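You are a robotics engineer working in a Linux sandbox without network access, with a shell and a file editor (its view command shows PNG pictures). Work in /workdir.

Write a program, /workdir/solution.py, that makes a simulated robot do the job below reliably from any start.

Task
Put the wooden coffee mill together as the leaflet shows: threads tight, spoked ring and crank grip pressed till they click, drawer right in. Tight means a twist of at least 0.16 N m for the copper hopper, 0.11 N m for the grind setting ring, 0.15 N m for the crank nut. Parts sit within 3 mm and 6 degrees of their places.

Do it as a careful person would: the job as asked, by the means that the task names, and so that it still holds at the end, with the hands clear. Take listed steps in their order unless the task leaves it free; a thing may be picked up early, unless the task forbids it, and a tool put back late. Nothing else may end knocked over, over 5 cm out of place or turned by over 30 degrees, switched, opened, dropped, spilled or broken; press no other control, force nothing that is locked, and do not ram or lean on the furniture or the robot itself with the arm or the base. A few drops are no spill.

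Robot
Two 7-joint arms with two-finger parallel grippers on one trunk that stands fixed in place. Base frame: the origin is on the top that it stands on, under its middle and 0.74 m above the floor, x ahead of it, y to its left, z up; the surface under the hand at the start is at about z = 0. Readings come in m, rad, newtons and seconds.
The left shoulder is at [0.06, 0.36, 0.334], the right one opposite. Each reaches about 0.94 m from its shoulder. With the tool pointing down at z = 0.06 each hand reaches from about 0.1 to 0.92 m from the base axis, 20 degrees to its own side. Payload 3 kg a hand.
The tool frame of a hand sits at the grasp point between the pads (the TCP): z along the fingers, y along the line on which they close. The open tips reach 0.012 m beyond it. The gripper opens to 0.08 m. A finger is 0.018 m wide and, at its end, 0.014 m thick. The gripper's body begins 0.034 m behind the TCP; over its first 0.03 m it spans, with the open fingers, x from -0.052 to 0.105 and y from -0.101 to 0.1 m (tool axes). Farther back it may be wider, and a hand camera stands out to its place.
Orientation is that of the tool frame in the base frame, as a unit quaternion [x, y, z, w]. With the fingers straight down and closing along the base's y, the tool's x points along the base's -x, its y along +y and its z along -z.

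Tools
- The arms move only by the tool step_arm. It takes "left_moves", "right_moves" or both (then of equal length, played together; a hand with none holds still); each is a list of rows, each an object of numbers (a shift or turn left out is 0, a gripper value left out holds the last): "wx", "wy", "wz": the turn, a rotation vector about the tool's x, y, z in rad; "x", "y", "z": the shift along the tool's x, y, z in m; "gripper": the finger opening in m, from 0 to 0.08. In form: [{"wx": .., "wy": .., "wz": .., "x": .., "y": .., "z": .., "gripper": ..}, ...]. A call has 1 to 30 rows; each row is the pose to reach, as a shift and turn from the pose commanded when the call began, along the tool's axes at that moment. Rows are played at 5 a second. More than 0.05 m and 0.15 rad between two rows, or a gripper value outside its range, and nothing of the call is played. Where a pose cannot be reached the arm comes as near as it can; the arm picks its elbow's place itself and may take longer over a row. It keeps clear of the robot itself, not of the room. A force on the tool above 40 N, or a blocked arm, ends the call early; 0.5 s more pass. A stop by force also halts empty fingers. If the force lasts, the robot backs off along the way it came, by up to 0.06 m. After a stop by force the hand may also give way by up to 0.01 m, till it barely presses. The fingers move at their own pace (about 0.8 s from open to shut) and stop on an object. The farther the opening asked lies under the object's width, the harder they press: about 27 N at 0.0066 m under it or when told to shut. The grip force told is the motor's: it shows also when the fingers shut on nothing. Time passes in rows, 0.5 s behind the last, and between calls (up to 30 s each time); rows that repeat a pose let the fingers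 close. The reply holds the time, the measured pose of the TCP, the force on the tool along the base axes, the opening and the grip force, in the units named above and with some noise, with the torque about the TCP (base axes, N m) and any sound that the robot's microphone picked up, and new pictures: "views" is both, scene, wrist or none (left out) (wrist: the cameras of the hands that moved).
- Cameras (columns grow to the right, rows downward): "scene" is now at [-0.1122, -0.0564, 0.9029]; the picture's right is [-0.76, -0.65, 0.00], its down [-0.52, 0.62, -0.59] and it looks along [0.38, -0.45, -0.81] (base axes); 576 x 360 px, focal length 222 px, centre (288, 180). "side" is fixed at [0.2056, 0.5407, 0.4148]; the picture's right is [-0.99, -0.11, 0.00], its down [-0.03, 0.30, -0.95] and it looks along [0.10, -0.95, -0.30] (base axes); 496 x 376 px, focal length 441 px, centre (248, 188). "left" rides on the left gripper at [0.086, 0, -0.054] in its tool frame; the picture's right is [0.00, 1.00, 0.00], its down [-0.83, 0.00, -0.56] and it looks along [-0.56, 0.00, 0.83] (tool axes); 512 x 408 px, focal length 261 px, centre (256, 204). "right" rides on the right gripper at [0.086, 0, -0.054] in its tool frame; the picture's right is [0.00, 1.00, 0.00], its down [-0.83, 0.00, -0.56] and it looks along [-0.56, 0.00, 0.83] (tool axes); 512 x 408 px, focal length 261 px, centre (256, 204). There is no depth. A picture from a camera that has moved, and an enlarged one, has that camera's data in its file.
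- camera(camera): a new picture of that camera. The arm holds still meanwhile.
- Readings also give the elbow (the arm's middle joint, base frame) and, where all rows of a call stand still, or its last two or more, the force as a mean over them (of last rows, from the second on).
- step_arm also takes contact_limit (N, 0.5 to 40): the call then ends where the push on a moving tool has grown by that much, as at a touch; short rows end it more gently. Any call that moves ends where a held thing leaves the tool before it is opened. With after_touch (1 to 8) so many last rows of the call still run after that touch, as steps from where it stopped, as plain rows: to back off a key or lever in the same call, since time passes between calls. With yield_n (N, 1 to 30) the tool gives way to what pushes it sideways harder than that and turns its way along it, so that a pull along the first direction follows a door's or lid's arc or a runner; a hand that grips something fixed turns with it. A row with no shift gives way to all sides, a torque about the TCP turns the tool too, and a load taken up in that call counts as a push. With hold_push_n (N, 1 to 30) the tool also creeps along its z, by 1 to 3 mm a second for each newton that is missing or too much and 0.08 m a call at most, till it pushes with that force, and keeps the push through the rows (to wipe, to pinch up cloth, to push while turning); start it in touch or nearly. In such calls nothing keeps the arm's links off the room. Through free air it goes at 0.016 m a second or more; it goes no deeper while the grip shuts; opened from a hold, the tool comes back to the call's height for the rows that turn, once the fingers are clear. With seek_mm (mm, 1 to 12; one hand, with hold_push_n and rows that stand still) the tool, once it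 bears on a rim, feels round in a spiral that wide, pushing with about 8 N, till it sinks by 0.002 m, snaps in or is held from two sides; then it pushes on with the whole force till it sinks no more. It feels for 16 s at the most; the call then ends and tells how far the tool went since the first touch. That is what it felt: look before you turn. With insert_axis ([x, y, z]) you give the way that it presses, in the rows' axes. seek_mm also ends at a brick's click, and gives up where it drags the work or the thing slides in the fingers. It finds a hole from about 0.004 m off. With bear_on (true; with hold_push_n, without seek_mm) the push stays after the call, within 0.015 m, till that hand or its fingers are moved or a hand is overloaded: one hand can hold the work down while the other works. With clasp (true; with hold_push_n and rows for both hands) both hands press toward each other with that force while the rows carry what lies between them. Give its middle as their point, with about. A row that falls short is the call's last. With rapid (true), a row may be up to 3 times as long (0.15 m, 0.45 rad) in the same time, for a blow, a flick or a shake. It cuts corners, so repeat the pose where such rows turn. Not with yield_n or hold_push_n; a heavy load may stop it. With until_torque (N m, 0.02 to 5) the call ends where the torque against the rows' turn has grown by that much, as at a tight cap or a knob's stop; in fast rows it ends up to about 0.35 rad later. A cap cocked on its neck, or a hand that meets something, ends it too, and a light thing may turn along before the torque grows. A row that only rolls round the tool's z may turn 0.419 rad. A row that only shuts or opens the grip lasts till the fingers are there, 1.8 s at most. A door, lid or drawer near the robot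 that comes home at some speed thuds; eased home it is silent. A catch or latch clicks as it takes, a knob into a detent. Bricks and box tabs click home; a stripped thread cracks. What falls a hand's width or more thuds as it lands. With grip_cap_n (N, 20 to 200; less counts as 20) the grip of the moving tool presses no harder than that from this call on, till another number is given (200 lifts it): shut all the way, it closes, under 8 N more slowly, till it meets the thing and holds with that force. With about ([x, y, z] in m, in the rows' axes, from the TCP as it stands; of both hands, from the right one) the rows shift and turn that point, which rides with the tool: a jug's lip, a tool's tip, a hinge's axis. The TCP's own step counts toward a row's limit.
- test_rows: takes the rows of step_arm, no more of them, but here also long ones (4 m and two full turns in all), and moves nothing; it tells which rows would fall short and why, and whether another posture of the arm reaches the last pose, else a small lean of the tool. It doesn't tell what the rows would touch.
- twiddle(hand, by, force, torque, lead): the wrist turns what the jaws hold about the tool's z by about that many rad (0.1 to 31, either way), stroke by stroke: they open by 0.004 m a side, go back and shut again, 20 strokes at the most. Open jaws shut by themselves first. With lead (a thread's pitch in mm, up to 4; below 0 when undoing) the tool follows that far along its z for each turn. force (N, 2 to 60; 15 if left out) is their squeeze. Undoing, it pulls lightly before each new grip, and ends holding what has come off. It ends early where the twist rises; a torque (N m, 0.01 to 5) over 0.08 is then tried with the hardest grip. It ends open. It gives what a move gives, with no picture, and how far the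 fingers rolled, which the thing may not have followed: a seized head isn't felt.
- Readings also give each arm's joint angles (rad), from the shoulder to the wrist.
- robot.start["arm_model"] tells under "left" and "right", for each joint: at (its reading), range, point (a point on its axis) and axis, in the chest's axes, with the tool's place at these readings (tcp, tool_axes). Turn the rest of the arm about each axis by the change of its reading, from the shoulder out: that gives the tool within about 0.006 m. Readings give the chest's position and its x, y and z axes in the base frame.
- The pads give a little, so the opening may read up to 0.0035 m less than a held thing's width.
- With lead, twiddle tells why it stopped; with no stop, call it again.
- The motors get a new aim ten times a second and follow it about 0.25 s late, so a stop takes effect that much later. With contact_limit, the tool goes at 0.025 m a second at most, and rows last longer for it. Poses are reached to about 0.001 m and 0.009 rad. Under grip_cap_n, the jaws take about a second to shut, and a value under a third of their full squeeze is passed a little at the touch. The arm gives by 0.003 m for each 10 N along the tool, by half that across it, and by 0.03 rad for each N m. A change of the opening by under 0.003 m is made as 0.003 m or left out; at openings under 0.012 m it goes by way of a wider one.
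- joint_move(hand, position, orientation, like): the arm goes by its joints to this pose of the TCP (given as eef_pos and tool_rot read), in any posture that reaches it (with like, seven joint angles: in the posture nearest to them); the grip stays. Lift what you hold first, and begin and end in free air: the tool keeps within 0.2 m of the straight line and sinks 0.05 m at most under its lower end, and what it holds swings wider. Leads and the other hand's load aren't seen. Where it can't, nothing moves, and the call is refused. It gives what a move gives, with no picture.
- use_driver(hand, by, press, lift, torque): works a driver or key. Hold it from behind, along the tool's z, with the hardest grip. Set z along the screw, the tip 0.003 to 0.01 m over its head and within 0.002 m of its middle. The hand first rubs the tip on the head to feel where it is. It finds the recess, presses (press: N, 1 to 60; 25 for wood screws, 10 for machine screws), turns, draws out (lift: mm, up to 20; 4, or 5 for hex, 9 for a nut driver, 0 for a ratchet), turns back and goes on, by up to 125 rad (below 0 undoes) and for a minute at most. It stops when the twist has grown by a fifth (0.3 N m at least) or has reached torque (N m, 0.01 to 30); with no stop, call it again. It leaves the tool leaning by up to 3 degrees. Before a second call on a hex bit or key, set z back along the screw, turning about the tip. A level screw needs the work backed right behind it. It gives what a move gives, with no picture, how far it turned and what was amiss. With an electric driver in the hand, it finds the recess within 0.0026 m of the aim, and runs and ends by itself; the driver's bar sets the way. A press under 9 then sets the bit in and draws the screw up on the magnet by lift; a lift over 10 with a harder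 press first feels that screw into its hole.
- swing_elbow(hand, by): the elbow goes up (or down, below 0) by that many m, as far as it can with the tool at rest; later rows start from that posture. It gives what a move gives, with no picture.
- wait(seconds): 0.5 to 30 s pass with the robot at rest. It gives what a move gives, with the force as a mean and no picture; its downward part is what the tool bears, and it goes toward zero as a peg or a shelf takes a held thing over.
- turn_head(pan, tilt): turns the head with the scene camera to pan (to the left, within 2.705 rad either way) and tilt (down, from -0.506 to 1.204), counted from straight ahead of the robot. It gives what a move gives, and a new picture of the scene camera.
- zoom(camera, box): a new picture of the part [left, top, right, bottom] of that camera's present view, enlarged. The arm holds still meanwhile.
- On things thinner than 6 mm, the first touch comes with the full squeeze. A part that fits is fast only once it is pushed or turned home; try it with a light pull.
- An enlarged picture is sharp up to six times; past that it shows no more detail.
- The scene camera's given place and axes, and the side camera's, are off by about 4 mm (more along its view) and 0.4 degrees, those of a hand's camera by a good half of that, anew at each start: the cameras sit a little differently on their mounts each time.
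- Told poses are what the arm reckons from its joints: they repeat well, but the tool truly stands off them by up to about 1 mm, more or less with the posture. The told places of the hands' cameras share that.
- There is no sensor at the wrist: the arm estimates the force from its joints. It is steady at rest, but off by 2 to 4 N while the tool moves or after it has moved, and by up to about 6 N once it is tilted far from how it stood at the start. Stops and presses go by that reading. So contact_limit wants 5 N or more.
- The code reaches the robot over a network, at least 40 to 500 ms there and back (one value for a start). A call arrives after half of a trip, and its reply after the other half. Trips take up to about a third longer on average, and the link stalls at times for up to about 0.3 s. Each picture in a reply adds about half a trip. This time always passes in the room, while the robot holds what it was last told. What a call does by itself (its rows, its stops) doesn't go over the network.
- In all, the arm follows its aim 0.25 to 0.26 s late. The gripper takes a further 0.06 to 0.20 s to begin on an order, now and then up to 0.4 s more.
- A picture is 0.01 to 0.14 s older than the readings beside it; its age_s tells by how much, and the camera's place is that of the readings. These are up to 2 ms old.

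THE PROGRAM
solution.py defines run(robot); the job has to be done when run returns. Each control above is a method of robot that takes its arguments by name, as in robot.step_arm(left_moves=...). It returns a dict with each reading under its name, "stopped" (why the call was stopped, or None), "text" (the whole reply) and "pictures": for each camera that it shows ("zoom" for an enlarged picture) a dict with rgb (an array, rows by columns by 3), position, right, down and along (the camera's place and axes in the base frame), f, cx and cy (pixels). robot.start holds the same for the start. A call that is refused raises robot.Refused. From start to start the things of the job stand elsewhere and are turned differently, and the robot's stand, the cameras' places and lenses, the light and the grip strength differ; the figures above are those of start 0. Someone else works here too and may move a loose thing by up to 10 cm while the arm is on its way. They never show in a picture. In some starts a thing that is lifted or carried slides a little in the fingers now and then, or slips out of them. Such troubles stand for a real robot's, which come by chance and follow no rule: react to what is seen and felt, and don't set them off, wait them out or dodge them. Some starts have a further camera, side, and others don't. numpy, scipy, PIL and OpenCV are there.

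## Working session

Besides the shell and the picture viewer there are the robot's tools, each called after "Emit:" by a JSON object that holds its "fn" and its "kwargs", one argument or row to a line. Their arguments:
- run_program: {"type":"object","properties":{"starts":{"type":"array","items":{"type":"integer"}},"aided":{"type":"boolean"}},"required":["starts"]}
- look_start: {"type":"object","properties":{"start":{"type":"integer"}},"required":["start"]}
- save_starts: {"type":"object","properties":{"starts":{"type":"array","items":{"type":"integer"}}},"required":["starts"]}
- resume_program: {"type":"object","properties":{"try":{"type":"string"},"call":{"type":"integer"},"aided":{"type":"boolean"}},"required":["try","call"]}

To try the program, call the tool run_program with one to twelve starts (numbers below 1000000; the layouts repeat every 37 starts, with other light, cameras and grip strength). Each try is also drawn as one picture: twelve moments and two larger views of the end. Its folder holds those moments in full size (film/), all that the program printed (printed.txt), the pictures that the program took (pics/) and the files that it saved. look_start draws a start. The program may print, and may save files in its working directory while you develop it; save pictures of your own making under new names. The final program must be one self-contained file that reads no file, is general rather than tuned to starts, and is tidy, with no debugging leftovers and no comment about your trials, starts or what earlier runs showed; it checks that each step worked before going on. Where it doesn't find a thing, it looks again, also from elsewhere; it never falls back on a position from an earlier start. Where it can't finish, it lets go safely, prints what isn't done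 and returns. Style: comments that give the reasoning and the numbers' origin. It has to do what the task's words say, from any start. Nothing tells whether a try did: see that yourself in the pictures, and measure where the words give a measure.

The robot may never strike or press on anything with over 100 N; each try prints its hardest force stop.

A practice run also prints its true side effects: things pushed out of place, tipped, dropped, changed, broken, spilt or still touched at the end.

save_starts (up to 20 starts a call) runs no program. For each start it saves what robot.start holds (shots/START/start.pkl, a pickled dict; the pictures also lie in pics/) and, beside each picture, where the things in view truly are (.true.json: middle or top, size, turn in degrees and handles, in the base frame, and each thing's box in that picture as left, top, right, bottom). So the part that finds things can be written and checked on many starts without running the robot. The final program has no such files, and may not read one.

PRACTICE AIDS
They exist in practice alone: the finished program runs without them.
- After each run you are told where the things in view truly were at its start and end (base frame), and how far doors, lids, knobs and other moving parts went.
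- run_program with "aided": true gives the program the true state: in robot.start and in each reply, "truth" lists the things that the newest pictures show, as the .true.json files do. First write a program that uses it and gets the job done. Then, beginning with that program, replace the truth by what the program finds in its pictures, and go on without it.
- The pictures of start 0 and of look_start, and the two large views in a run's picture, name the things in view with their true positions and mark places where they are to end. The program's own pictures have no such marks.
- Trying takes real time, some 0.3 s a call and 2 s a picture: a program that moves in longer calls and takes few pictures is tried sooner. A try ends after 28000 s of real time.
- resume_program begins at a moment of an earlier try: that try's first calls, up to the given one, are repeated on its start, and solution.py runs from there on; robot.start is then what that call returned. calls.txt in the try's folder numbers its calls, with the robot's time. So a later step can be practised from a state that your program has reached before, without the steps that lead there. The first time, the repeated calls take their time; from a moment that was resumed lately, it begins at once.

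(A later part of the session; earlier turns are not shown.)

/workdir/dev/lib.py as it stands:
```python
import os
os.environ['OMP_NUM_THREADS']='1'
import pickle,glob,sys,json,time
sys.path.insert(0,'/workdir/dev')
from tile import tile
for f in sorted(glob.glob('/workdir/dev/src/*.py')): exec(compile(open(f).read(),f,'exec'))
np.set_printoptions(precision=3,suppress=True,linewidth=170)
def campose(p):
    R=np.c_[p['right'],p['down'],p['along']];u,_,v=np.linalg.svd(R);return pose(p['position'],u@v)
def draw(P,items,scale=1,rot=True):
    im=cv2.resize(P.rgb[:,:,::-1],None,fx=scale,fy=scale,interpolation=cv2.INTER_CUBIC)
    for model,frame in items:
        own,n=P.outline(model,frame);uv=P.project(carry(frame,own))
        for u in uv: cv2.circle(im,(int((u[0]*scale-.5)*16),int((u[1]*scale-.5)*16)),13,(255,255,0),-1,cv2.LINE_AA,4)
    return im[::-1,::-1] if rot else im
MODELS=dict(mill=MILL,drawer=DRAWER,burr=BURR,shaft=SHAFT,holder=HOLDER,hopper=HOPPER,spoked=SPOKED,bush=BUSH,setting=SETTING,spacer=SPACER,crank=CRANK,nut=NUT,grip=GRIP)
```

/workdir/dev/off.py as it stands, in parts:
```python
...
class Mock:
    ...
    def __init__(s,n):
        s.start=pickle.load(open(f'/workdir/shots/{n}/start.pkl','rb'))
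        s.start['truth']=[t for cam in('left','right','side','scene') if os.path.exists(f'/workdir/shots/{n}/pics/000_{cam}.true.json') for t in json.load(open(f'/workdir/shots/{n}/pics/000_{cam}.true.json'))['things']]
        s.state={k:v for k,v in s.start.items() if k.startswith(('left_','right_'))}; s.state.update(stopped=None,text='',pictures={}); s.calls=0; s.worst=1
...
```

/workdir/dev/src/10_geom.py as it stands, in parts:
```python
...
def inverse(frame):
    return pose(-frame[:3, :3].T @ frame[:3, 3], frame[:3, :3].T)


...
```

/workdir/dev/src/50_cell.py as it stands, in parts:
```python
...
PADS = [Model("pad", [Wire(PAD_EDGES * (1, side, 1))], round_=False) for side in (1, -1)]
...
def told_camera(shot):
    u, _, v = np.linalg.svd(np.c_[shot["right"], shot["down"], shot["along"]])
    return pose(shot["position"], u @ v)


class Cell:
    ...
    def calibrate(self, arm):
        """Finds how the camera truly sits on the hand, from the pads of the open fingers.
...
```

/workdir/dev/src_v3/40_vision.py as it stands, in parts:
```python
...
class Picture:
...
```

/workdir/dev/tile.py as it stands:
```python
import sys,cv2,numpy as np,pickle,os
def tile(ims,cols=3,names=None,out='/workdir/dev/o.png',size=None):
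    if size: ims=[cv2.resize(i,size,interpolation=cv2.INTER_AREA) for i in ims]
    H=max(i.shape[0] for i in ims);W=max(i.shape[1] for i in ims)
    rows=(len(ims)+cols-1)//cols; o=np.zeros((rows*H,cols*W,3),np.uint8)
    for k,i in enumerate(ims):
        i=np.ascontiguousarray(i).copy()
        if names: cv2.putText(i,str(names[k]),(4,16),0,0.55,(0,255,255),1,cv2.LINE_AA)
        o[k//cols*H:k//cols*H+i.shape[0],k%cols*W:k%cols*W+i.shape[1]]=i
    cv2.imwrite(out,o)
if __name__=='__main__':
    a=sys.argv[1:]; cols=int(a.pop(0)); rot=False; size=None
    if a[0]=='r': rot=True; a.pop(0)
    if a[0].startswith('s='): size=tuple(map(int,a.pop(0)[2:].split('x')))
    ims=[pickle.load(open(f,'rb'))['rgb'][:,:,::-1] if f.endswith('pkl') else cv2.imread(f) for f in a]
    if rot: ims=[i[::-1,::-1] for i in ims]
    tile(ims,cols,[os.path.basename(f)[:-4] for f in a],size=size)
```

Emit:
{"fn": "run_program", "kwargs": {
  "starts": [3]
}}

```text
start 3: the program ran to its end; ended at 1697 s after 626 calls; force stops 0; side effects: none; picture: runs/036_start3/film.png
truly, at the start (base frame, m): wooden coffee mill middle [0.423, -0.133, 0.04], turned -91.0 degrees; grounds drawer middle [0.288, -0.41, 0.022], turned 168.0 degrees; ring burr middle [0.102, -0.19, 0.01], turned -41.0 degrees; burr shaft middle [0.431, -0.3, 0.066], turned -89.0 degrees; bronze bush middle [0.262, -0.236, 0.012], turned -160.0 degrees; crank spacer middle [0.317, -0.221, 0.004], turned -138.0 degrees; mill crank middle [0.252, 0.01, 0.012], turned 62.0 degrees; copper hopper middle [0.218, -0.117, 0.028], turned 55.0 degrees; spoked bearing ring middle [0.418, 0.107, 0.01], turned -141.0 degrees; grind setting ring middle [0.299, -0.097, 0.01], turned -91.0 degrees; crank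 nut middle [0.395, -0.01, 0.009], turned 109.0 degrees; crank grip middle [0.326, 0.115, 0.014], turned -128.0 degrees; shaft holder middle [0.432, -0.335, 0.014], turned -89.0 degrees; leaflet middle [0.614, -0.078, 0.133], turned -89.0 degrees; mesh filter middle [0.44, 0.25, 0.032], turned -90.0 degrees; teal dripper middle [0.31, 0.239, 0.033], turned -90.0 degrees
truly, at the end (base frame, m): wooden coffee mill middle [0.407, -0.173, 0.04], turned -100.0 degrees; grounds drawer middle [0.387, -0.169, 0.032], turned -100.0 degrees; ring burr middle [0.407, -0.174, 0.08], turned -121.0 degrees; burr shaft middle [0.407, -0.173, 0.121], turned -110.0 degrees; bronze bush middle [0.407, -0.173, 0.136], turned 90.0 degrees; crank spacer middle [0.407, -0.173, 0.156], turned 139.0 degrees; mill crank middle [0.401, -0.209, 0.172], turned -100.0 degrees; copper hopper middle [0.407, -0.173, 0.097], turned -16.0 degrees; spoked bearing ring middle [0.407, -0.173, 0.13], turned 162.0 degrees; grind setting ring middle [0.407, -0.173, 0.142], turned 3.0 degrees; crank nut middle [0.407, -0.174, 0.18], turned -38.0 degrees; crank grip middle [0.394, -0.245, 0.189], turned 47.0 degrees
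ep_arm r {'contact_limit': 7.0} [ 401.8 -100.7  210.4] F [-1.9, 0.4, 0.4] T [-0.24, -0.2, 0.24] w 27.3 | stopped in row 13 (right hand): touch
[573] step_arm r {'contact_limit': 7.0} [ 401.6 -101.2  210.4] F [-2.6, -0.4, -0.3] T [-0.06, -0.26, 0.32] w 27.3 | stopped in row 5 (right hand): touch
[575]   landed crank grip [-70.07 -19.28 171.68]
[577] ===== press_grip crank grip t 1571 real 1875
[582]   fit101 mill at [ 408.16 -173.61    0.02] yaw -100.3 tilt 0.0 share 0.83
[584] step_arm r {'grip_cap_n': 24} [401.1 -99.3 184.3] F [-0.5, -1.1, -5.5] T [-0.72, -0.35, 0.72] w 46.7 | heard: snap
[586] ===== aim_crank crank grip t 1600 real 1914
[591]   fit102 mill at [ 407.23 -172.34   -0.25] yaw -100.2 tilt 0.0 share 0.84
[592]   fit103 crank at [ 407.01 -172.09  160.73] yaw 93.4 tilt 0.6 share 0.90
[599]   fit104 mill at [ 407.54 -173.52    0.03] yaw -100.1 tilt 0.0 share 0.86
[610]   fit105 mill at [ 407.31 -172.66   -0.59] yaw -100.1 tilt 0.0 share 0.87
[611]   fit106 crank at [ 407.27 -172.92  160.42] yaw -99.6 tilt 1.2 share 0.86
The coffee mill is put together.
[616] END real 2037
.....................................................................................................................................................................................................................................................................................................................................................................................................................................................................................................................................................................................................................................................................................................................................................................................................................................................................................................................................................................................................................................................................................................................................................................................................................................................................................................................................................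...................................................................................................
```

```bash
cd /workdir; cat dev/p.sh; cat > dev/s.sh <<'E'
#!/bin/sh
# short summary of a try: s.sh RUN_startN
f=/workdir/runs/$1/printed.txt
grep -v '^\.\.\.\.' $f | grep -E "${2:-Trouble|Giving|Traceback|Error|=====|GAP|scan fit|heard|together|END|force on|blocked}" | sed -E 's/ +/ /g; s/\{[^}]*\}//; s/ T \[[^]]*\]//' | cut -c1-${3:-170}
E
chmod +x dev/s.sh; dev/s.sh 036_start3; dev/s.sh 036_start3 "mill at" 70 | awk '{printf "%s%s %s %s %s | ",$1,$6,$7,$(NF-5),$(NF-4)}'
```

```text
#!/bin/sh
# prints the last run's log (or that of run $1)
d=$(ls -d /workdir/runs/$1* | tail -1); echo $d; grep -v '^\.\.\.\.' $d/printed.txt | cut -c1-${2:-260}
[0] ===== survey t 0 real 0
[13] scan fit003 None body 0.86 holde 0.89 drawe 0.69 shaft 0.88 hoppe 0.87 ring 0.87 crank 0.80 burr 0.79 ring 0.84 grip 0.79 t84 nut 0.91 bush 0.89 space 0.85 | missing
[26] scan fit005 right grip 0.83 t84 bush 0.00 | missing ['bronze bush'] 4s
[34] scan fit006 left bush 0.95 | missing [] 5s
[36] ===== start_drawer drawer t 76 real 76
Trouble: the mill is not where it was. Trying again.
Trouble: the mill is not where it was. Trying again.
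[90] scan fit018 None holde 0.89 drawe 0.68 shaft 0.87 hoppe 0.71 ring 0.88 crank 0.82 burr 0.77 ring 0.82 grip 0.78 t84 nut 0.93 bush 0.90 space 0.82 | missing ['crank g
[95] scan fit019 left grip 0.76 t84 bush 0.00 | missing ['bronze bush'] 3s
[99] scan fit020 left bush 0.95 | missing [] 4s
[133] ===== push_drawer drawer t 286 real 297
[149] GAP drawer 0.3
[149] ===== put_on ring burr t 321 real 328
[207] ===== put_on burr shaft t 438 real 430
[226] ===== screw_on copper hopper t 478 real 461
[287] GAP copper hopper -0.5
[287] ===== snap_ring_in spoked ring t 644 real 631
[308] step_arm r  [ 407.4 -173.5 146.9] F [-7.4, -5.4, 19.0] w 21.3 | heard: snap
[310] ===== put_on bronze bush t 693 real 680
[367] ===== screw_on grind setting ring t 815 real 841
[433] GAP grind setting ring 0.4
[433] ===== put_on crank spacer t 1047 real 1168
[455] ===== put_on crank t 1095 real 1203
[479] ===== screw_on crank nut t 1145 real 1268
[519] GAP crank nut 0.3
[519] ===== put_on crank grip t 1442 real 1721
[577] ===== press_grip crank grip t 1571 real 1875
[584] step_arm r  [401.1 -99.3 184.3] F [-0.5, -1.1, -5.5] w 46.7 | heard: snap
[586] ===== aim_crank crank grip t 1600 real 1914
The coffee mill is put together.
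[616] END real 2037
[22]423.95 -133.56 yaw 88.4 | [36]423.62 -133.3 yaw 88.6 | [68]407.47 -153.58 yaw -91.4 | [72]407.82 -153.15 yaw -91.7 | [90]428.89 -142.01 yaw -88.5 | [90]407.9 -172.92 yaw -91.4 | [117]407.26 -171.73 -0.89] yaw | [135]407.39 -171.71 -0.89] yaw | [148]408.86 -172.2 yaw -92.1 | [177]408. -173.81 yaw -91.7 | [186]408.03 -173.81 -0.52] yaw | [199]407.94 -174.09 -0.55] yaw | [221]409.06 -172.08 -0.39] yaw | [237]407.68 -172.37 -0.42] yaw | [286]408.01 -173.14 -0.51] yaw | [298]408.64 -173.54 -0.71] yaw | [324]406.78 -174.83 -0.08] yaw | [334]406.81 -174.86 -0.34] yaw | [347]406.78 -174.83 -0.38] yaw | [382]404.85 -172.95 -0.41] yaw | [392]404.6 -172.9 yaw -100.0 | [405]404.6 -172.89 ] yaw | [432]407.37 -172.79 -0.72] yaw | [448]407.45 -172.94 -0.46] yaw | [458]407.81 -173.19 -0.31] yaw | [470]408.39 -173.1 -0.06] yaw | [492]408.33 -173.57 -0.66] yaw | [515]407.78 -173.24 ] yaw | [518]407.76 -172.86 ] yaw | [569]408.33 -173.05 -0.32] yaw | [582]408.16 -173.61 0.02] yaw | [591]407.23 -172.34 -0.25] yaw | [599]407.54 -173.52 0.03] yaw | [610]407.31 -172.66 -0.59] yaw | 
```

```bash
cd /workdir; dev/p.sh 036_start3 200 | sed -n '/^\[36\] =====/,/^\[133\]/p' | sed -E 's/ +/ /g' | cut -c1-190; ls runs/036_start3 | head -12; ls runs/036_start3/*.jpg | wc -l
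```

```text
[36] ===== start_drawer drawer t 76 real 76
[36] plan drawer left cost 7.3+5.7 w74 pitch -15 in way ['copper hopper', 'grind setting ring'] uses [('l', 5.7), ('l', 6.1), ('l', 6.2)] 4.4s
[36] move copper hopper left cost 0.5+0.7 w59 pitch 40 in way [] [ 0.22 -0.12] -> [ 0.15 -0.04] 3.3s
[39] fit008 copper hopper at [ 218.07 -116.48 -0.93] yaw 0.0 tilt 0.0 share 0.87
[45] fit009 in hand moved [-0.83 0.06 0.07] [-0.03 -0.29 -0.01] [0.8, 0.81, 0.82, 0.69]
[50] fit010 copper hopper at [149.34 -44.1 -0.88] yaw -0.0 tilt 0.0 share 0.85
[50] plan drawer left cost 5.1+3.5 w74 pitch -15 in way ['grind setting ring'] uses [('l', 3.5), ('l', 3.7), ('l', 3.8)] 5.2s
[50] move grind setting ring left cost 0.7+1.9 w40 pitch 0 in way [] [ 0.3 -0.1] -> [0.18 0.05] 3.0s
[53] fit011 grind setting ring at [299.73 -96.87 -0.17] yaw 0.0 tilt 0.0 share 0.91
[61] fit012 in hand moved [-0.22 0.01 0.52] [0.16 0.27 0. ] [0.84, 0.84, 0.84, 0.82]
[66] fit013 grind setting ring at [179.68 43.76 -0.19] yaw -80.0 tilt 0.0 share 0.87
[66] plan drawer left cost 3.0+1.2 w74 pitch -15 in way [] uses [('l', 1.2), ('l', 1.2), ('l', 1.3)] 1.1s
[68] fit014 mill at [ 407.47 -153.58 -0.18] yaw -91.4 tilt 0.0 share 0.44
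Trouble: the mill is not where it was. Trying again.
[70] plan drawer left cost 2.5+0.8 w74 pitch -15 in way [] uses [('l', 0.8), ('l', 1.2), ('r', 2.5)] 0.4s
[72] fit015 mill at [ 407.82 -153.15 -0.33] yaw -91.7 tilt 0.0 share 0.44
Trouble: the mill is not where it was. Trying again.
[90] fit016 mill at [ 428.89 -142.01 -0.79] yaw -88.5 tilt 0.0 share 0.55
[90] fit017 mill at [ 407.9 -172.92 -1.49] yaw -91.4 tilt 0.0 share 0.94
[90] scan fit018 None holde 0.89 drawe 0.68 shaft 0.87 hoppe 0.71 ring 0.88 crank 0.82 burr 0.77 ring 0.82 grip 0.78 t84 nut 0.93 bush 0.90 space 0.82 | missing ['crank grip', 'bronze bush']
[95] scan fit019 left grip 0.76 t84 bush 0.00 | missing ['bronze bush'] 3s
[99] scan fit020 left bush 0.95 | missing [] 4s
[99] plan drawer left cost 5.5+3.9 w74 pitch -15 in way ['crank spacer'] uses [('l', 3.9), ('l', 4.4), ('l', 4.4)] 3.1s
[99] move crank spacer left cost 1.5+1.3 w20 pitch 20 in way [] [ 0.32 -0.22] -> [ 0.33 -0.04] 1.3s
[102] fit021 crank spacer at [ 315.08 -221.71 -0.04] yaw 0.0 tilt 0.0 share 0.87
[109] fit022 in hand moved [-0.47 -0.06 2.84] [0.03 0.01 0. ] [0.23, 0.78, 0.78, 0.79]
[114] fit023 crank spacer at [329.73 -45.25 -0.04] yaw 0.0 tilt 0.0 share 0.87
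[114] plan drawer left cost 3.5+1.9 w74 pitch -15 in way [] uses [('l', 1.3), ('l', 1.4), ('l', 1.9)] 1.0s
[117] fit024 mill at [ 407.26 -171.73 -0.89] yaw -91.8 tilt 0.0 share 0.91
[120] fit025 drawer at [ 286.93 -412.99 -0.87] yaw 167.8 tilt 0.0 share 0.79
[128] fit026 in hand moved [ 1.31 0.24 -0.05] [-0.3 0.64 -0.23] [0.85, 0.85, 0.87, 0.86]
[133] ===== push_drawer drawer t 286 real 297
calls.txt
film
film.png
fit001.pkl
fit001_c4.jpg
fit002.pkl
fit002_c4.jpg
fit003.pkl
fit003_c13.jpg
fit004.pkl
fit004_c22.jpg
fit005.pkl
106
```

```bash
cd /workdir; dev/p.sh 036_start3 300 | sed -n '/^\[367\] =====/,/^\[433\] ====/p' | sed -E 's/ +/ /g; s/\{[^}]*\}//; s/\| stopped in row ([0-9]+) \(.* hand\)/r\1/' | grep -v "in hand\|plan" | cut -c1-200 | head -40
```

```text
[367] ===== screw_on grind setting ring t 815 real 841
[373] fit061 grind setting ring at [178.22 43.44 -0.17] yaw 0.0 tilt 0.0 share 0.91
[382] fit063 mill at [ 404.85 -172.95 -0.41] yaw -100.0 tilt 0.0 share 0.85
[383] fit064 burr shaft at [ 404.44 -172.77 57.59] yaw -100.0 tilt 0.0 share 0.84
[383] guide [-0.4 0.18 0. ]
[385] step_arm l  [ 404.2 -172.4 174.6] F [1.1, 0.5, -1.2] T [0.05, -0.13, -0.19] w 39.2 r6: touch
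[386] step_arm l  [ 404.6 -173.3 174.4] F [0.0, 0.3, 0.2] T [-0.03, -0.15, -0.06] w 39.2 r7: touch
[388] step_arm l  [ 403.7 -172.3 174.7] F [0.9, 1.4, -0.5] T [-0.09, -0.17, -0.1] w 39.2 r9: touch
[389] step_arm l  [ 403.7 -171.5 174.7] F [0.4, 0.1, 0.4] T [0.11, -0.05, -0.22] w 39.2 r7: touch
[392] fit066 mill at [ 404.6 -172.9 -0.48] yaw -100.0 tilt 0.0 share 0.84
[393] fit067 burr shaft at [ 404.12 -172.7 57.52] yaw -100.0 tilt 0.0 share 0.82
[393] guide [-0.48 0.21 0. ]
[395] step_arm l  [ 402.8 -172.3 174.9] F [2.0, -0.4, -0.7] T [0.07, 0.04, -0.05] w 39.2 r6: touch
[396] step_arm l  [ 403.1 -172.8 174.8] F [1.4, -0.2, -0.1] T [0.01, 0.03, 0.01] w 39.2 r5: touch
[398] step_arm l  [ 402.8 -171.5 174.7] F [1.2, 0.4, -0.5] T [0.11, 0.02, -0.05] w 39.2 r8: touch
[399] step_arm l  [ 402.8 -171.7 174.7] F [1.6, 1.1, 0.1] T [-0.18, 0.14, -0.07] w 39.2 r7: touch
[401] step_arm l  [ 403.9 -172.9 174.7] F [1.4, 0.6, -0.7] T [-0.15, 0.05, -0.2] w 39.2 r8: touch
[402] step_arm l  [ 403.9 -171.8 174.6] F [0.7, -0.2, -0.6] T [0.06, -0.23, 0.03] w 39.2 r7: touch
[405] fit069 mill at [ 404.6 -172.89 -0.5 ] yaw -100.1 tilt 0.0 share 0.85
[406] fit070 burr shaft at [ 404.71 -172.83 57.5 ] yaw -100.1 tilt 0.0 share 0.82
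[406] guide [0.11 0.05 0. ]
[408] step_arm l  [ 404.1 -172.2 174.5] F [1.9, 0.2, -1.7] T [0.17, 0.01, -0.07] w 39.2 r6: touch
[409] step_arm l  [ 404.3 -173. 174.7] F [1.6, 0.8, 0.5] T [0.02, 0.02, -0.01] w 39.2 r7: touch
[411] step_arm l  [ 403.7 -172.6 174.9] F [1.4, 0.0, 0.3] T [-0.02, 0.13, 0.05] w 39.2 r9: touch
[412] step_arm l  [ 403.8 -172.5 174.8] F [1.3, 0.1, -0.9] T [0.04, 0.07, -0.02] w 39.2 r6: touch
[414] step_arm l  [ 403.8 -172.2 174.7] F [1.9, 0.4, -0.6] T [0.15, 0.1, -0.1] w 39.2 r8: touch
[415] step_arm l  [ 403.5 -171.9 174.7] F [2.0, -0.7, -0.5] T [0.24, 0.01, -0.2] w 39.2 r6: touch
[417] step_arm l  [ 403.3 -171.3 174.6] F [1.1, 0.8, 0.2] T [0.12, -0.22, -0.14] w 39.2 r8: touch
[418] step_arm l  [ 403. -170.9 174.7] F [2.1, -0.5, -1.3] T [0.4, 0.05, -0.19] w 39.2 r6: touch
[420] step_arm l  [ 405.8 -172.6 159.6] F [0.7, 0.4, 0.4] T [0.14, -0.11, 0.07] w 39.2 r26: touch
[421] step_arm l  [ 405.9 -172.4 159.1] F [1.0, 1.0, 0.8] T [0.04, -0.11, 0.04] w 39.2 r6: touch
[421] landed grind setting ring [ -0.24 2.06 138.05]
[422] twiddle l  [ 407.5 -173.3 155.2] F [0.4, 0.3, -0.6] T [0.12, 0.09, -0.31] w 59.9 | fingers rolled: 16.755 / strokes: 6
[423] twiddle l  [ 407.6 -173.2 154.6] F [1.5, 0.1, -1.5] T [0.07, -0.11, -0.13] w 59.4 | fingers rolled: 2.566 / strokes: 3 / stopped: the twist at the wrist rose to the torque asked for
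[424] twiddle l  [ 407.6 -173.3 154.3] F [1.7, 0.7, -1.2] T [0.13, 0.1, -0.03] w 57.5 | fingers rolled: 0.035 / strokes: 2 / stopped: the twist at the wrist rose to the torque asked for
[432] fit071 mill at [ 407.37 -172.79 -0.72] yaw -100.1 tilt 0.0 share 0.88
[433] fit072 grind setting ring at [ 407.38 -172.79 131.66] yaw -100.1 tilt 0.0 share 0.92
[433] GAP grind setting ring 0.4
[433] ===== put_on crank spacer t 1047 real 1168
```

```bash
cd /workdir; dev/p.sh 036_start3 300 | sed -n '/^\[310\] =====/,/^\[385\]/p' | sed -E 's/ +/ /g; s/\{[^}]*\}//; s/ T \[[^]]*\]//; s/\| stopped in row ([0-9]+) \(.* hand\)/r\1/' | cut -c1-150; dev/s.sh 036_start3 "calibrated|fit06[58]"; cd runs/036_start3; python3 - <<'E'
import cv2,glob,numpy as np
ims=[cv2.imread(glob.glob(f'fit0{k}_*.jpg')[0]) for k in (62,63,64)]
cv2.imwrite('/workdir/dev/o.png',np.hstack(ims))
E
```

```text
[310] ===== put_on bronze bush t 693 real 680
[310] plan bronze bush left cost 2.5+1.5 w20 pitch 0 in way [] uses [('l', 1.5), ('r', 2.1)] 1.2s
[316] fit051 bronze bush at [ 262.29 -235.82 -0.07] yaw 0.0 tilt 0.0 share 0.93
[323] fit052 in hand moved [ 0.02 -0.01 0.13] [0.08 0.46 0. ] [0.89, 0.88, 0.89, 0.88]
[324] fit053 mill at [ 406.78 -174.83 -0.08] yaw -100.0 tilt 0.0 share 0.85
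[325] fit054 burr shaft at [ 407.02 -175.13 57.92] yaw -100.0 tilt 0.0 share 0.76
[325] guide [ 0.24 -0.3 0. ]
[327] step_arm l  [ 406.9 -175.5 199.9] F [0.6, -0.6, 0.4] w 18.9 r15: touch
[328] step_arm l  [ 406.8 -175.7 199.9] F [1.3, 0.5, -0.6] w 18.9 r6: touch
[330] step_arm l  [ 406.8 -175.7 199.8] F [0.5, 0.7, -0.2] w 18.9 r9: touch
[331] step_arm l  [ 407.1 -175.2 200.1] F [0.8, 0.6, -0.7] w 18.9 r6: touch
[333] fit055 in hand moved [-0.15 0. 0.12] [0.02 0.02 0. ] [0.89, 0.89, 0.89, 0.89]
[334] fit056 mill at [ 406.81 -174.86 -0.34] yaw -100.0 tilt 0.0 share 0.84
[335] fit057 burr shaft at [ 407.04 -175.17 57.66] yaw -100.0 tilt 0.0 share 0.75
[335] guide [ 0.22 -0.31 0. ]
[337] step_arm l  [ 407.2 -175.6 200. ] F [1.2, 0.4, 0.2] w 18.9 r15: touch
[338] step_arm l  [ 407.1 -175.6 200. ] F [1.8, 0.4, -0.4] w 18.9 r7: touch
[340] step_arm l  [ 406.8 -175.9 199.9] F [1.7, 0.6, 0.1] w 18.9 r8: touch
[341] step_arm l  [ 406.8 -176. 199.9] F [1.0, -0.3, -0.1] w 18.9 r7: touch
[343] step_arm l  [ 406.6 -174.1 199.8] F [0.5, 0.4, -0.3] w 18.9 r8: touch
[344] step_arm l  [ 407.1 -174.3 199.7] F [1.6, 0.0, 0.5] w 18.9 r6: touch
[346] fit058 in hand moved [-0.03 -0. 0.07] [-0.04 0.23 0. ] [0.89, 0.88, 0.89, 0.89]
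[347] fit059 mill at [ 406.78 -174.83 -0.38] yaw -100.0 tilt 0.0 share 0.84
[348] fit060 burr shaft at [ 407.03 -175.23 57.62] yaw -100.0 tilt 0.0 share 0.78
[348] guide [ 0.25 -0.39 0. ]
[350] step_arm l  [ 406.5 -175.1 199.8] F [2.0, 0.7, 0.9] w 18.9 r16: touch
[351] step_arm l  [ 406.2 -175.1 199.9] F [1.3, 0.9, -0.1] w 18.9 r7: touch
[353] step_arm l  [ 408.1 -175.3 200. ] F [1.1, 0.7, -0.2] w 18.9 r10: touch
[354] step_arm l  [ 407.7 -175.3 200. ] F [0.5, 0.0, 0.0] w 18.9 r7: touch
[356] step_arm l  [ 406. -175. 199.6] F [2.4, 1.1, -0.6] w 18.9 r10: touch
[357] step_arm l  [ 406.5 -175.4 199.7] F [1.6, 0.2, 0.3] w 18.9 r7: touch
[359] step_arm l  [ 406.7 -176.3 200. ] F [0.7, 0.5, -0.4] w 18.9 r10: touch
[360] step_arm l  [ 406.3 -175.9 200. ] F [1.4, 0.7, 0.1] w 18.9 r6: touch
[364] step_arm l  [ 407.5 -173.2 154.1] F [1.6, 1.7, -0.1] w 18.9 r4: touch
[365] step_arm l  [ 407.4 -173.1 154.1] F [1.7, 2.2, -0.1] w 18.9 r4: touch
[365] landed bronze bush [ -1.77 0.4 124.96]
[367] ===== screw_on grind setting ring t 815 real 841
[367] plan grind setting ring left cost 2.8+1.2 w40 pitch 0 in way [] uses [('l', 1.2), ('r', 2.3)] 1.6s
[373] fit061 grind setting ring at [178.22 43.44 -0.17] yaw 0.0 tilt 0.0 share 0.91
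[381] fit062 in hand moved [0.63 0.01 1.24] [ 0.08 -0.2 -0. ] [0.73, 0.84, 0.84, 0.73]
[382] fit063 mill at [ 404.85 -172.95 -0.41] yaw -100.0 tilt 0.0 share 0.85
[383] fit064 burr shaft at [ 404.44 -172.77 57.59] yaw -100.0 tilt 0.0 share 0.84
[383] guide [-0.4 0.18 0. ]
[385] step_arm l  [ 404.2 -172.4 174.6] F [1.1, 0.5, -1.2] w 39.2 r6: touch
[16] calibrated left [ 1.38 1.16 -0.68] [-0.82 1.26 -1.02] share 0.92
[19] calibrated right [-1.1 0.19 6.34] [ 0. -0.17 2.73] share 0.99
[391] fit065 in hand moved [ 0.28 0. -0.18] [0.01 0.14 0. ] [0.82, 0.82, 0.82, 0.8]
[404] fit068 in hand moved [ 0.15 -0.04 -0.11] [ 0.04 0.13 -0. ] [0.84, 0.83, 0.83, 0.83]
```

View /workdir/dev/o.png

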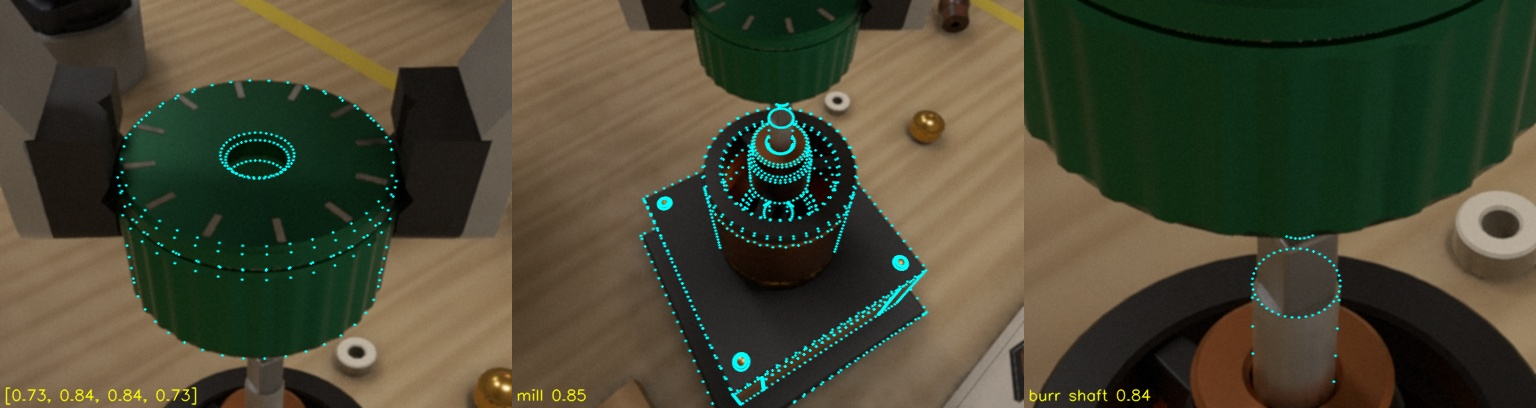

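```bash
cd /workdir/dev; ls ../runs/036_start3/pics | sed -n '20,34p' | tr '\n' ' '; sed -n '15,22p' ../runs/036_start3/calls.txt | cut -c1-150; cat > cal.py <<'E'
# redo the calibration of a run offline: cal.py RUN
from lib import *
from PIL import Image
def load(f):
    j=json.load(open(f[:-4]+'.json')); j=j.get('camera',j) if isinstance(j.get('camera'),dict) else j
    return dict(j,rgb=np.array(Image.open(f).convert('RGB')))
if __name__=='__main__':
    fs=sorted(glob.glob(f'/workdir/runs/{sys.argv[1]}/pics/*zoom*.png')); print([os.path.basename(f) for f in fs[:14]]); print({k:v for k,v in load(fs[9]).items() if k!='rgb'})
E
python3 cal.py 036_start3; grep -n "def draw" -A8 lib.py
```

```text
011_zoom.png 012_zoom.json 012_zoom.png 013_zoom.json 013_zoom.png 014_zoom.json 014_zoom.png 015_zoom.json 015_zoom.png 018_zoom.json 018_zoom.png 019_zoom.json 019_zoom.png 021_zoom.json 021_zoom.png 15 39.8 s zoom
16 40.3 s zoom
17 41.7 s step_arm
18 42.0 s zoom
19 42.5 s zoom
20 44.9 s joint_move
21 46.4 s joint_move
22 46.7 s zoom
['006_zoom.png', '007_zoom.png', '008_zoom.png', '009_zoom.png', '011_zoom.png', '012_zoom.png', '013_zoom.png', '014_zoom.png', '015_zoom.png', '018_zoom.png', '019_zoom.png', '021_zoom.png', '022_zoom.png', '026_zoom.png']
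{'position': [0.2908, 0.3596, 0.6486], 'right': [0.0024, 1.0, 0.0022], 'down': [0.4226, -0.003, 0.9063], 'along': [0.9063, -0.0012, -0.4226], 'f': 922.6, 'cx': -190.7, 'cy': -180.9, 'age_s': 0.094}
10:def draw(P,items,scale=1,rot=True):
11-    im=cv2.resize(P.rgb[:,:,::-1],None,fx=scale,fy=scale,interpolation=cv2.INTER_CUBIC)
12-    for model,frame in items:
13-        own,n=P.outline(model,frame);uv=P.project(carry(frame,own))
14-        for u in uv: cv2.circle(im,(int((u[0]*scale-.5)*16),int((u[1]*scale-.5)*16)),13,(255,255,0),-1,cv2.LINE_AA,4)
15-    return im[::-1,::-1] if rot else im
16-MODELS=dict(mill=MILL,drawer=DRAWER,burr=BURR,shaft=SHAFT,holder=HOLDER,hopper=HOPPER,spoked=SPOKED,bush=BUSH,setting=SETTING,spacer=SPACER,crank=CRANK,nut=NUT,grip=GRIP)
```

```bash
cd /workdir/dev; cat > cal.py <<'E'
# redo the calibration of runs offline: cal.py RUN...
import off
from off import *
from PIL import Image
def load(f): return dict(json.load(open(f[:-4]+'.json')),rgb=np.array(Image.open(f).convert('RGB')))
def cal_shots(run):
    fs=sorted(glob.glob(f'/workdir/runs/{run}/pics/*zoom*.png')); S=[s for s in map(load,fs[:22]) if s['rgb'].shape[1]==512]
    return {'left':S[:2],'right':S[2:4]}
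def replay(run,side,shots):
    r=Mock(int(run.split('start')[1])) if os.path.exists('/workdir/shots/'+run.split('start')[1]) else Mock(0); c=Cell(r); r.cell=c; it=iter(shots); r.zoom=lambda **k:dict(pictures=dict(zoom=next(it)),text=''); r.step_arm=lambda **k:dict(r.state)
    a=getattr(c,side); c.calibrate(a); e=c.mount_error[a]; ims=[]
    for s,pad in zip(shots,PADS):
        P=Picture(s,told_camera(s)@e); ims.append(draw(P,[(pad,told_camera(s)@inverse(c.mount[a]))],1))
    return ims
if __name__=='__main__':
    ims=[]
    for run in sys.argv[1:]:
        for side,shots in cal_shots(run).items(): ims+=replay(run,side,shots)
    tile(ims[:8],4,out='/workdir/dev/o.png')
E
python3 cal.py 036_start3
```

```text
[3] calibrated left [ 1.38  1.16 -0.68] [-0.82  1.26 -1.02] share 0.92
[6] calibrated right [-1.1   0.19  6.34] [ 0.   -0.17  2.73] share 0.99
```

View /workdir/dev/o.png

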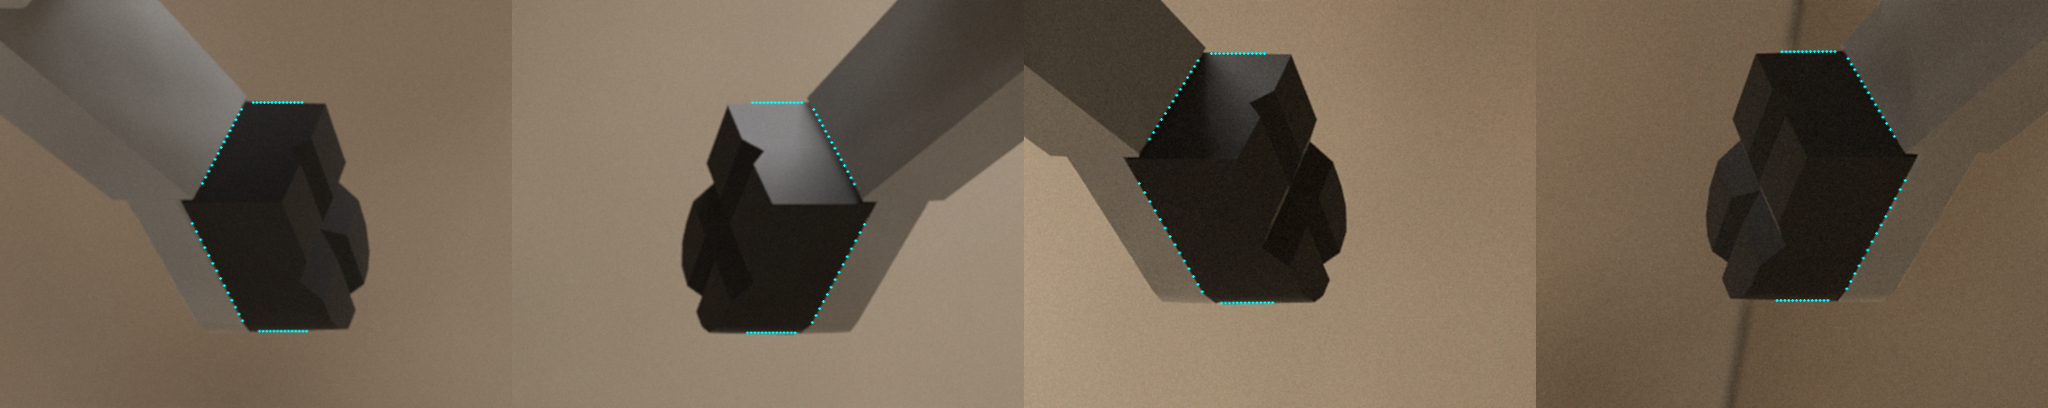

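```bash
cd /workdir/runs/036_start3; python3 - <<'E'
import pickle,glob,numpy as np,re
np.set_printoptions(precision=1,suppress=True)
for f in sorted(glob.glob('fit*.pkl')):
    d=pickle.load(open(f,'rb'))
    if d['items'] and d['items'][0][0]=='mill' and d['tool'] is not None and int(f[3:6])>23:
        F=d['items'][0][1]; T=d['tool']; C=d['camera']; v=F[:3,3]+(0,0,.07)-C[:3,3]
        print(f[3:6],glob.glob(f[:6]+'_c*')[0][8:-4],F[:3,3]*1e3,'%.1f'%np.degrees(np.arctan2(F[1,0],F[0,0])),'view',v*1e3,'tool z',T[:3,2], 'L' if abs((np.linalg.inv(T)@C)[2,3]+.0546)<.002 else 'R',end=' | \n')
E
python3 -c "
import json;print(json.load(open('/workdir/shots/3/pics/000_scene.true.json'))['things'][0])"
```

```text
024 117 [ 407.3 -171.7   -0.9] -91.8 view [ 116.6   -3.2 -153.1] tool z [-0. -0. -1.] L | 
027 135 [ 407.4 -171.7   -0.9] -92.0 view [ 117.3   -5.2 -153.9] tool z [ 0.  0. -1.] L | 
028 148 [ 408.9 -172.2   -0.8] -92.1 view [ 116.2   -3.5 -147.6] tool z [ 0. -0. -1.] R | 
035 177 [ 408.  -173.8   -0.6] -91.7 view [ 25.8 -82.2 -99.2] tool z [ 0.  0. -1.] L | 
037 186 [ 408.  -173.8   -0.5] -91.6 view [ 27.6 -80.5 -98.9] tool z [-0. -0. -1.] L | 
039 199 [ 407.9 -174.1   -0.5] -91.7 view [  27.1  -79.4 -100.4] tool z [-0.  0. -1.] L | 
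042 221 [ 409.1 -172.1   -0.4] -92.0 view [  -1.1  -80.1 -178. ] tool z [ 0. -0. -1.] R | 
045 237 [ 407.7 -172.4   -0.4] -92.1 view [  26.5    4.6 -262.6] tool z [-0.6 -0.1 -0.8] R | 
046 286 [ 408.  -173.1   -0.5] -99.7 view [ 114.1    0.3 -252. ] tool z [-0. -0. -1.] R | 
050 298 [ 408.6 -173.5   -0.7] -100.1 view [ -27.9  -25.  -240.1] tool z [ 0.4  0.4 -0.8] R | 
053 324 [ 406.8 -174.8   -0.1] -100.0 view [ -16.2  -83.6 -209. ] tool z [ 0.  0. -1.] L | 
056 334 [ 406.8 -174.9   -0.3] -100.0 view [ -14.4  -83.3 -208.9] tool z [ 0. -0. -1.] L | 
059 347 [ 406.8 -174.8   -0.4] -100.0 view [ -14.1  -83.7 -209.2] tool z [ 0. -0. -1.] L | 
063 382 [ 404.8 -172.9   -0.4] -100.0 view [ -65.    58.3 -200.7] tool z [-0.  0. -1.] L | 
066 392 [ 404.6 -172.9   -0.5] -100.0 view [ -60.7   55.8 -202.1] tool z [ 0.  0. -1.] L | 
069 405 [ 404.6 -172.9   -0.5] -100.1 view [ -60.9   55.7 -201.8] tool z [ 0.  0. -1.] L | 
071 432 [ 407.4 -172.8   -0.7] -100.1 view [ 120.4   -1.3 -257.6] tool z [-0. -0. -1.] L | 
075 448 [ 407.5 -172.9   -0.5] -100.4 view [  54.5  -19.  -215.1] tool z [-0.3  0.1 -0.9] R | 
077 458 [ 407.8 -173.2   -0.3] -100.3 view [ 114.6    1.3 -251.1] tool z [ 0. -0. -1.] R | 
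081 470 [ 408.4 -173.1   -0.1] -100.1 view [  -9.7  -81.1 -187.8] tool z [-0. -0. -1.] R | 
085 492 [ 408.3 -173.6   -0.7] -100.4 view [  12.3   80.5 -194.4] tool z [ 0.  0. -1.] R | 
087 515 [ 407.8 -173.2   -0.4] -100.2 view [ 113.2    1.6 -257.1] tool z [-0.  0. -1.] R | 
089 518 [ 407.8 -172.9   -0.2] -100.1 view [ 114.     1.7 -258. ] tool z [-0.  0. -1.] R | 
099 569 [ 408.3 -173.    -0.3] -100.2 view [ -58.4 -120.8 -208. ] tool z [ 0. -0. -1.] R | 
101 582 [ 408.2 -173.6    0. ] -100.3 view [ -64.2 -192.3 -113.9] tool z [ 0.1 -1.   0. ] R | 
102 591 [ 407.2 -172.3   -0.3] -100.2 view [ 116.9   -0.5 -283.4] tool z [-0. -0. -1.] L | 
104 599 [ 407.5 -173.5    0. ] -100.1 view [  62.5   52.4 -227. ] tool z [ 0. -0. -1.] R | 
105 610 [ 407.3 -172.7   -0.6] -100.1 view [ 118.    -0.8 -283. ] tool z [ 0. -0. -1.] L | 
{'name': 'wooden coffee mill', 'centre': [0.423, -0.133, 0.04], 'size': [0.13, 0.13, 0.08], 'yaw': -91.0, 'tilt': 0, 'foot_top_z': [0.0, 0.08], 'box': [243, 137, 283, 179]}
```

```bash
cd /workdir; ls dev dev/src; wc -l dev/src/*.py
```

```text
dev:
build.sh
cal.py
col.py
col2.py
ed.py
f0.txt
f1.txt
feas.py
hooks.py
kin0.py
lay0.png
lay1.png
layouts.py
leaf.png
lib.py
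lk.py
meas.py
mkstate.py
mont.py
o.png
o1.png
o2.png
o3.png
off.py
ortho.py
p.sh
pics.py
poses.pkl
s.sh
sct.py
sct2.py
src
src_v1
src_v2
src_v3
st.py
state.py
sv.py
svt.py
t.py
t2.py
t3.py
t4.py
t5.py
tile.py
tint.py
truth.py
unf.py
wire.py
wire2.py
x1.py
x10.py
x11.py
x2.py
x3.py
x4.py
x5.py
x6.py
x7.py
x8.py
x9.py
x_cell.py
x_kin.py
x_lib.py

dev/src:
10_geom.py
15_solids.py
20_parts.py
30_arm.py
40_vision.py
45_scan.py
50_cell.py
55_planning.py
60_handling.py
65_survey.py
70_job.py
   154 dev/src/10_geom.py
   124 dev/src/15_solids.py
   158 dev/src/20_parts.py
   387 dev/src/30_arm.py
   192 dev/src/40_vision.py
   111 dev/src/45_scan.py
   145 dev/src/50_cell.py
   202 dev/src/55_planning.py
   209 dev/src/60_handling.py
   246 dev/src/65_survey.py
   549 dev/src/70_job.py
  2477 total
```

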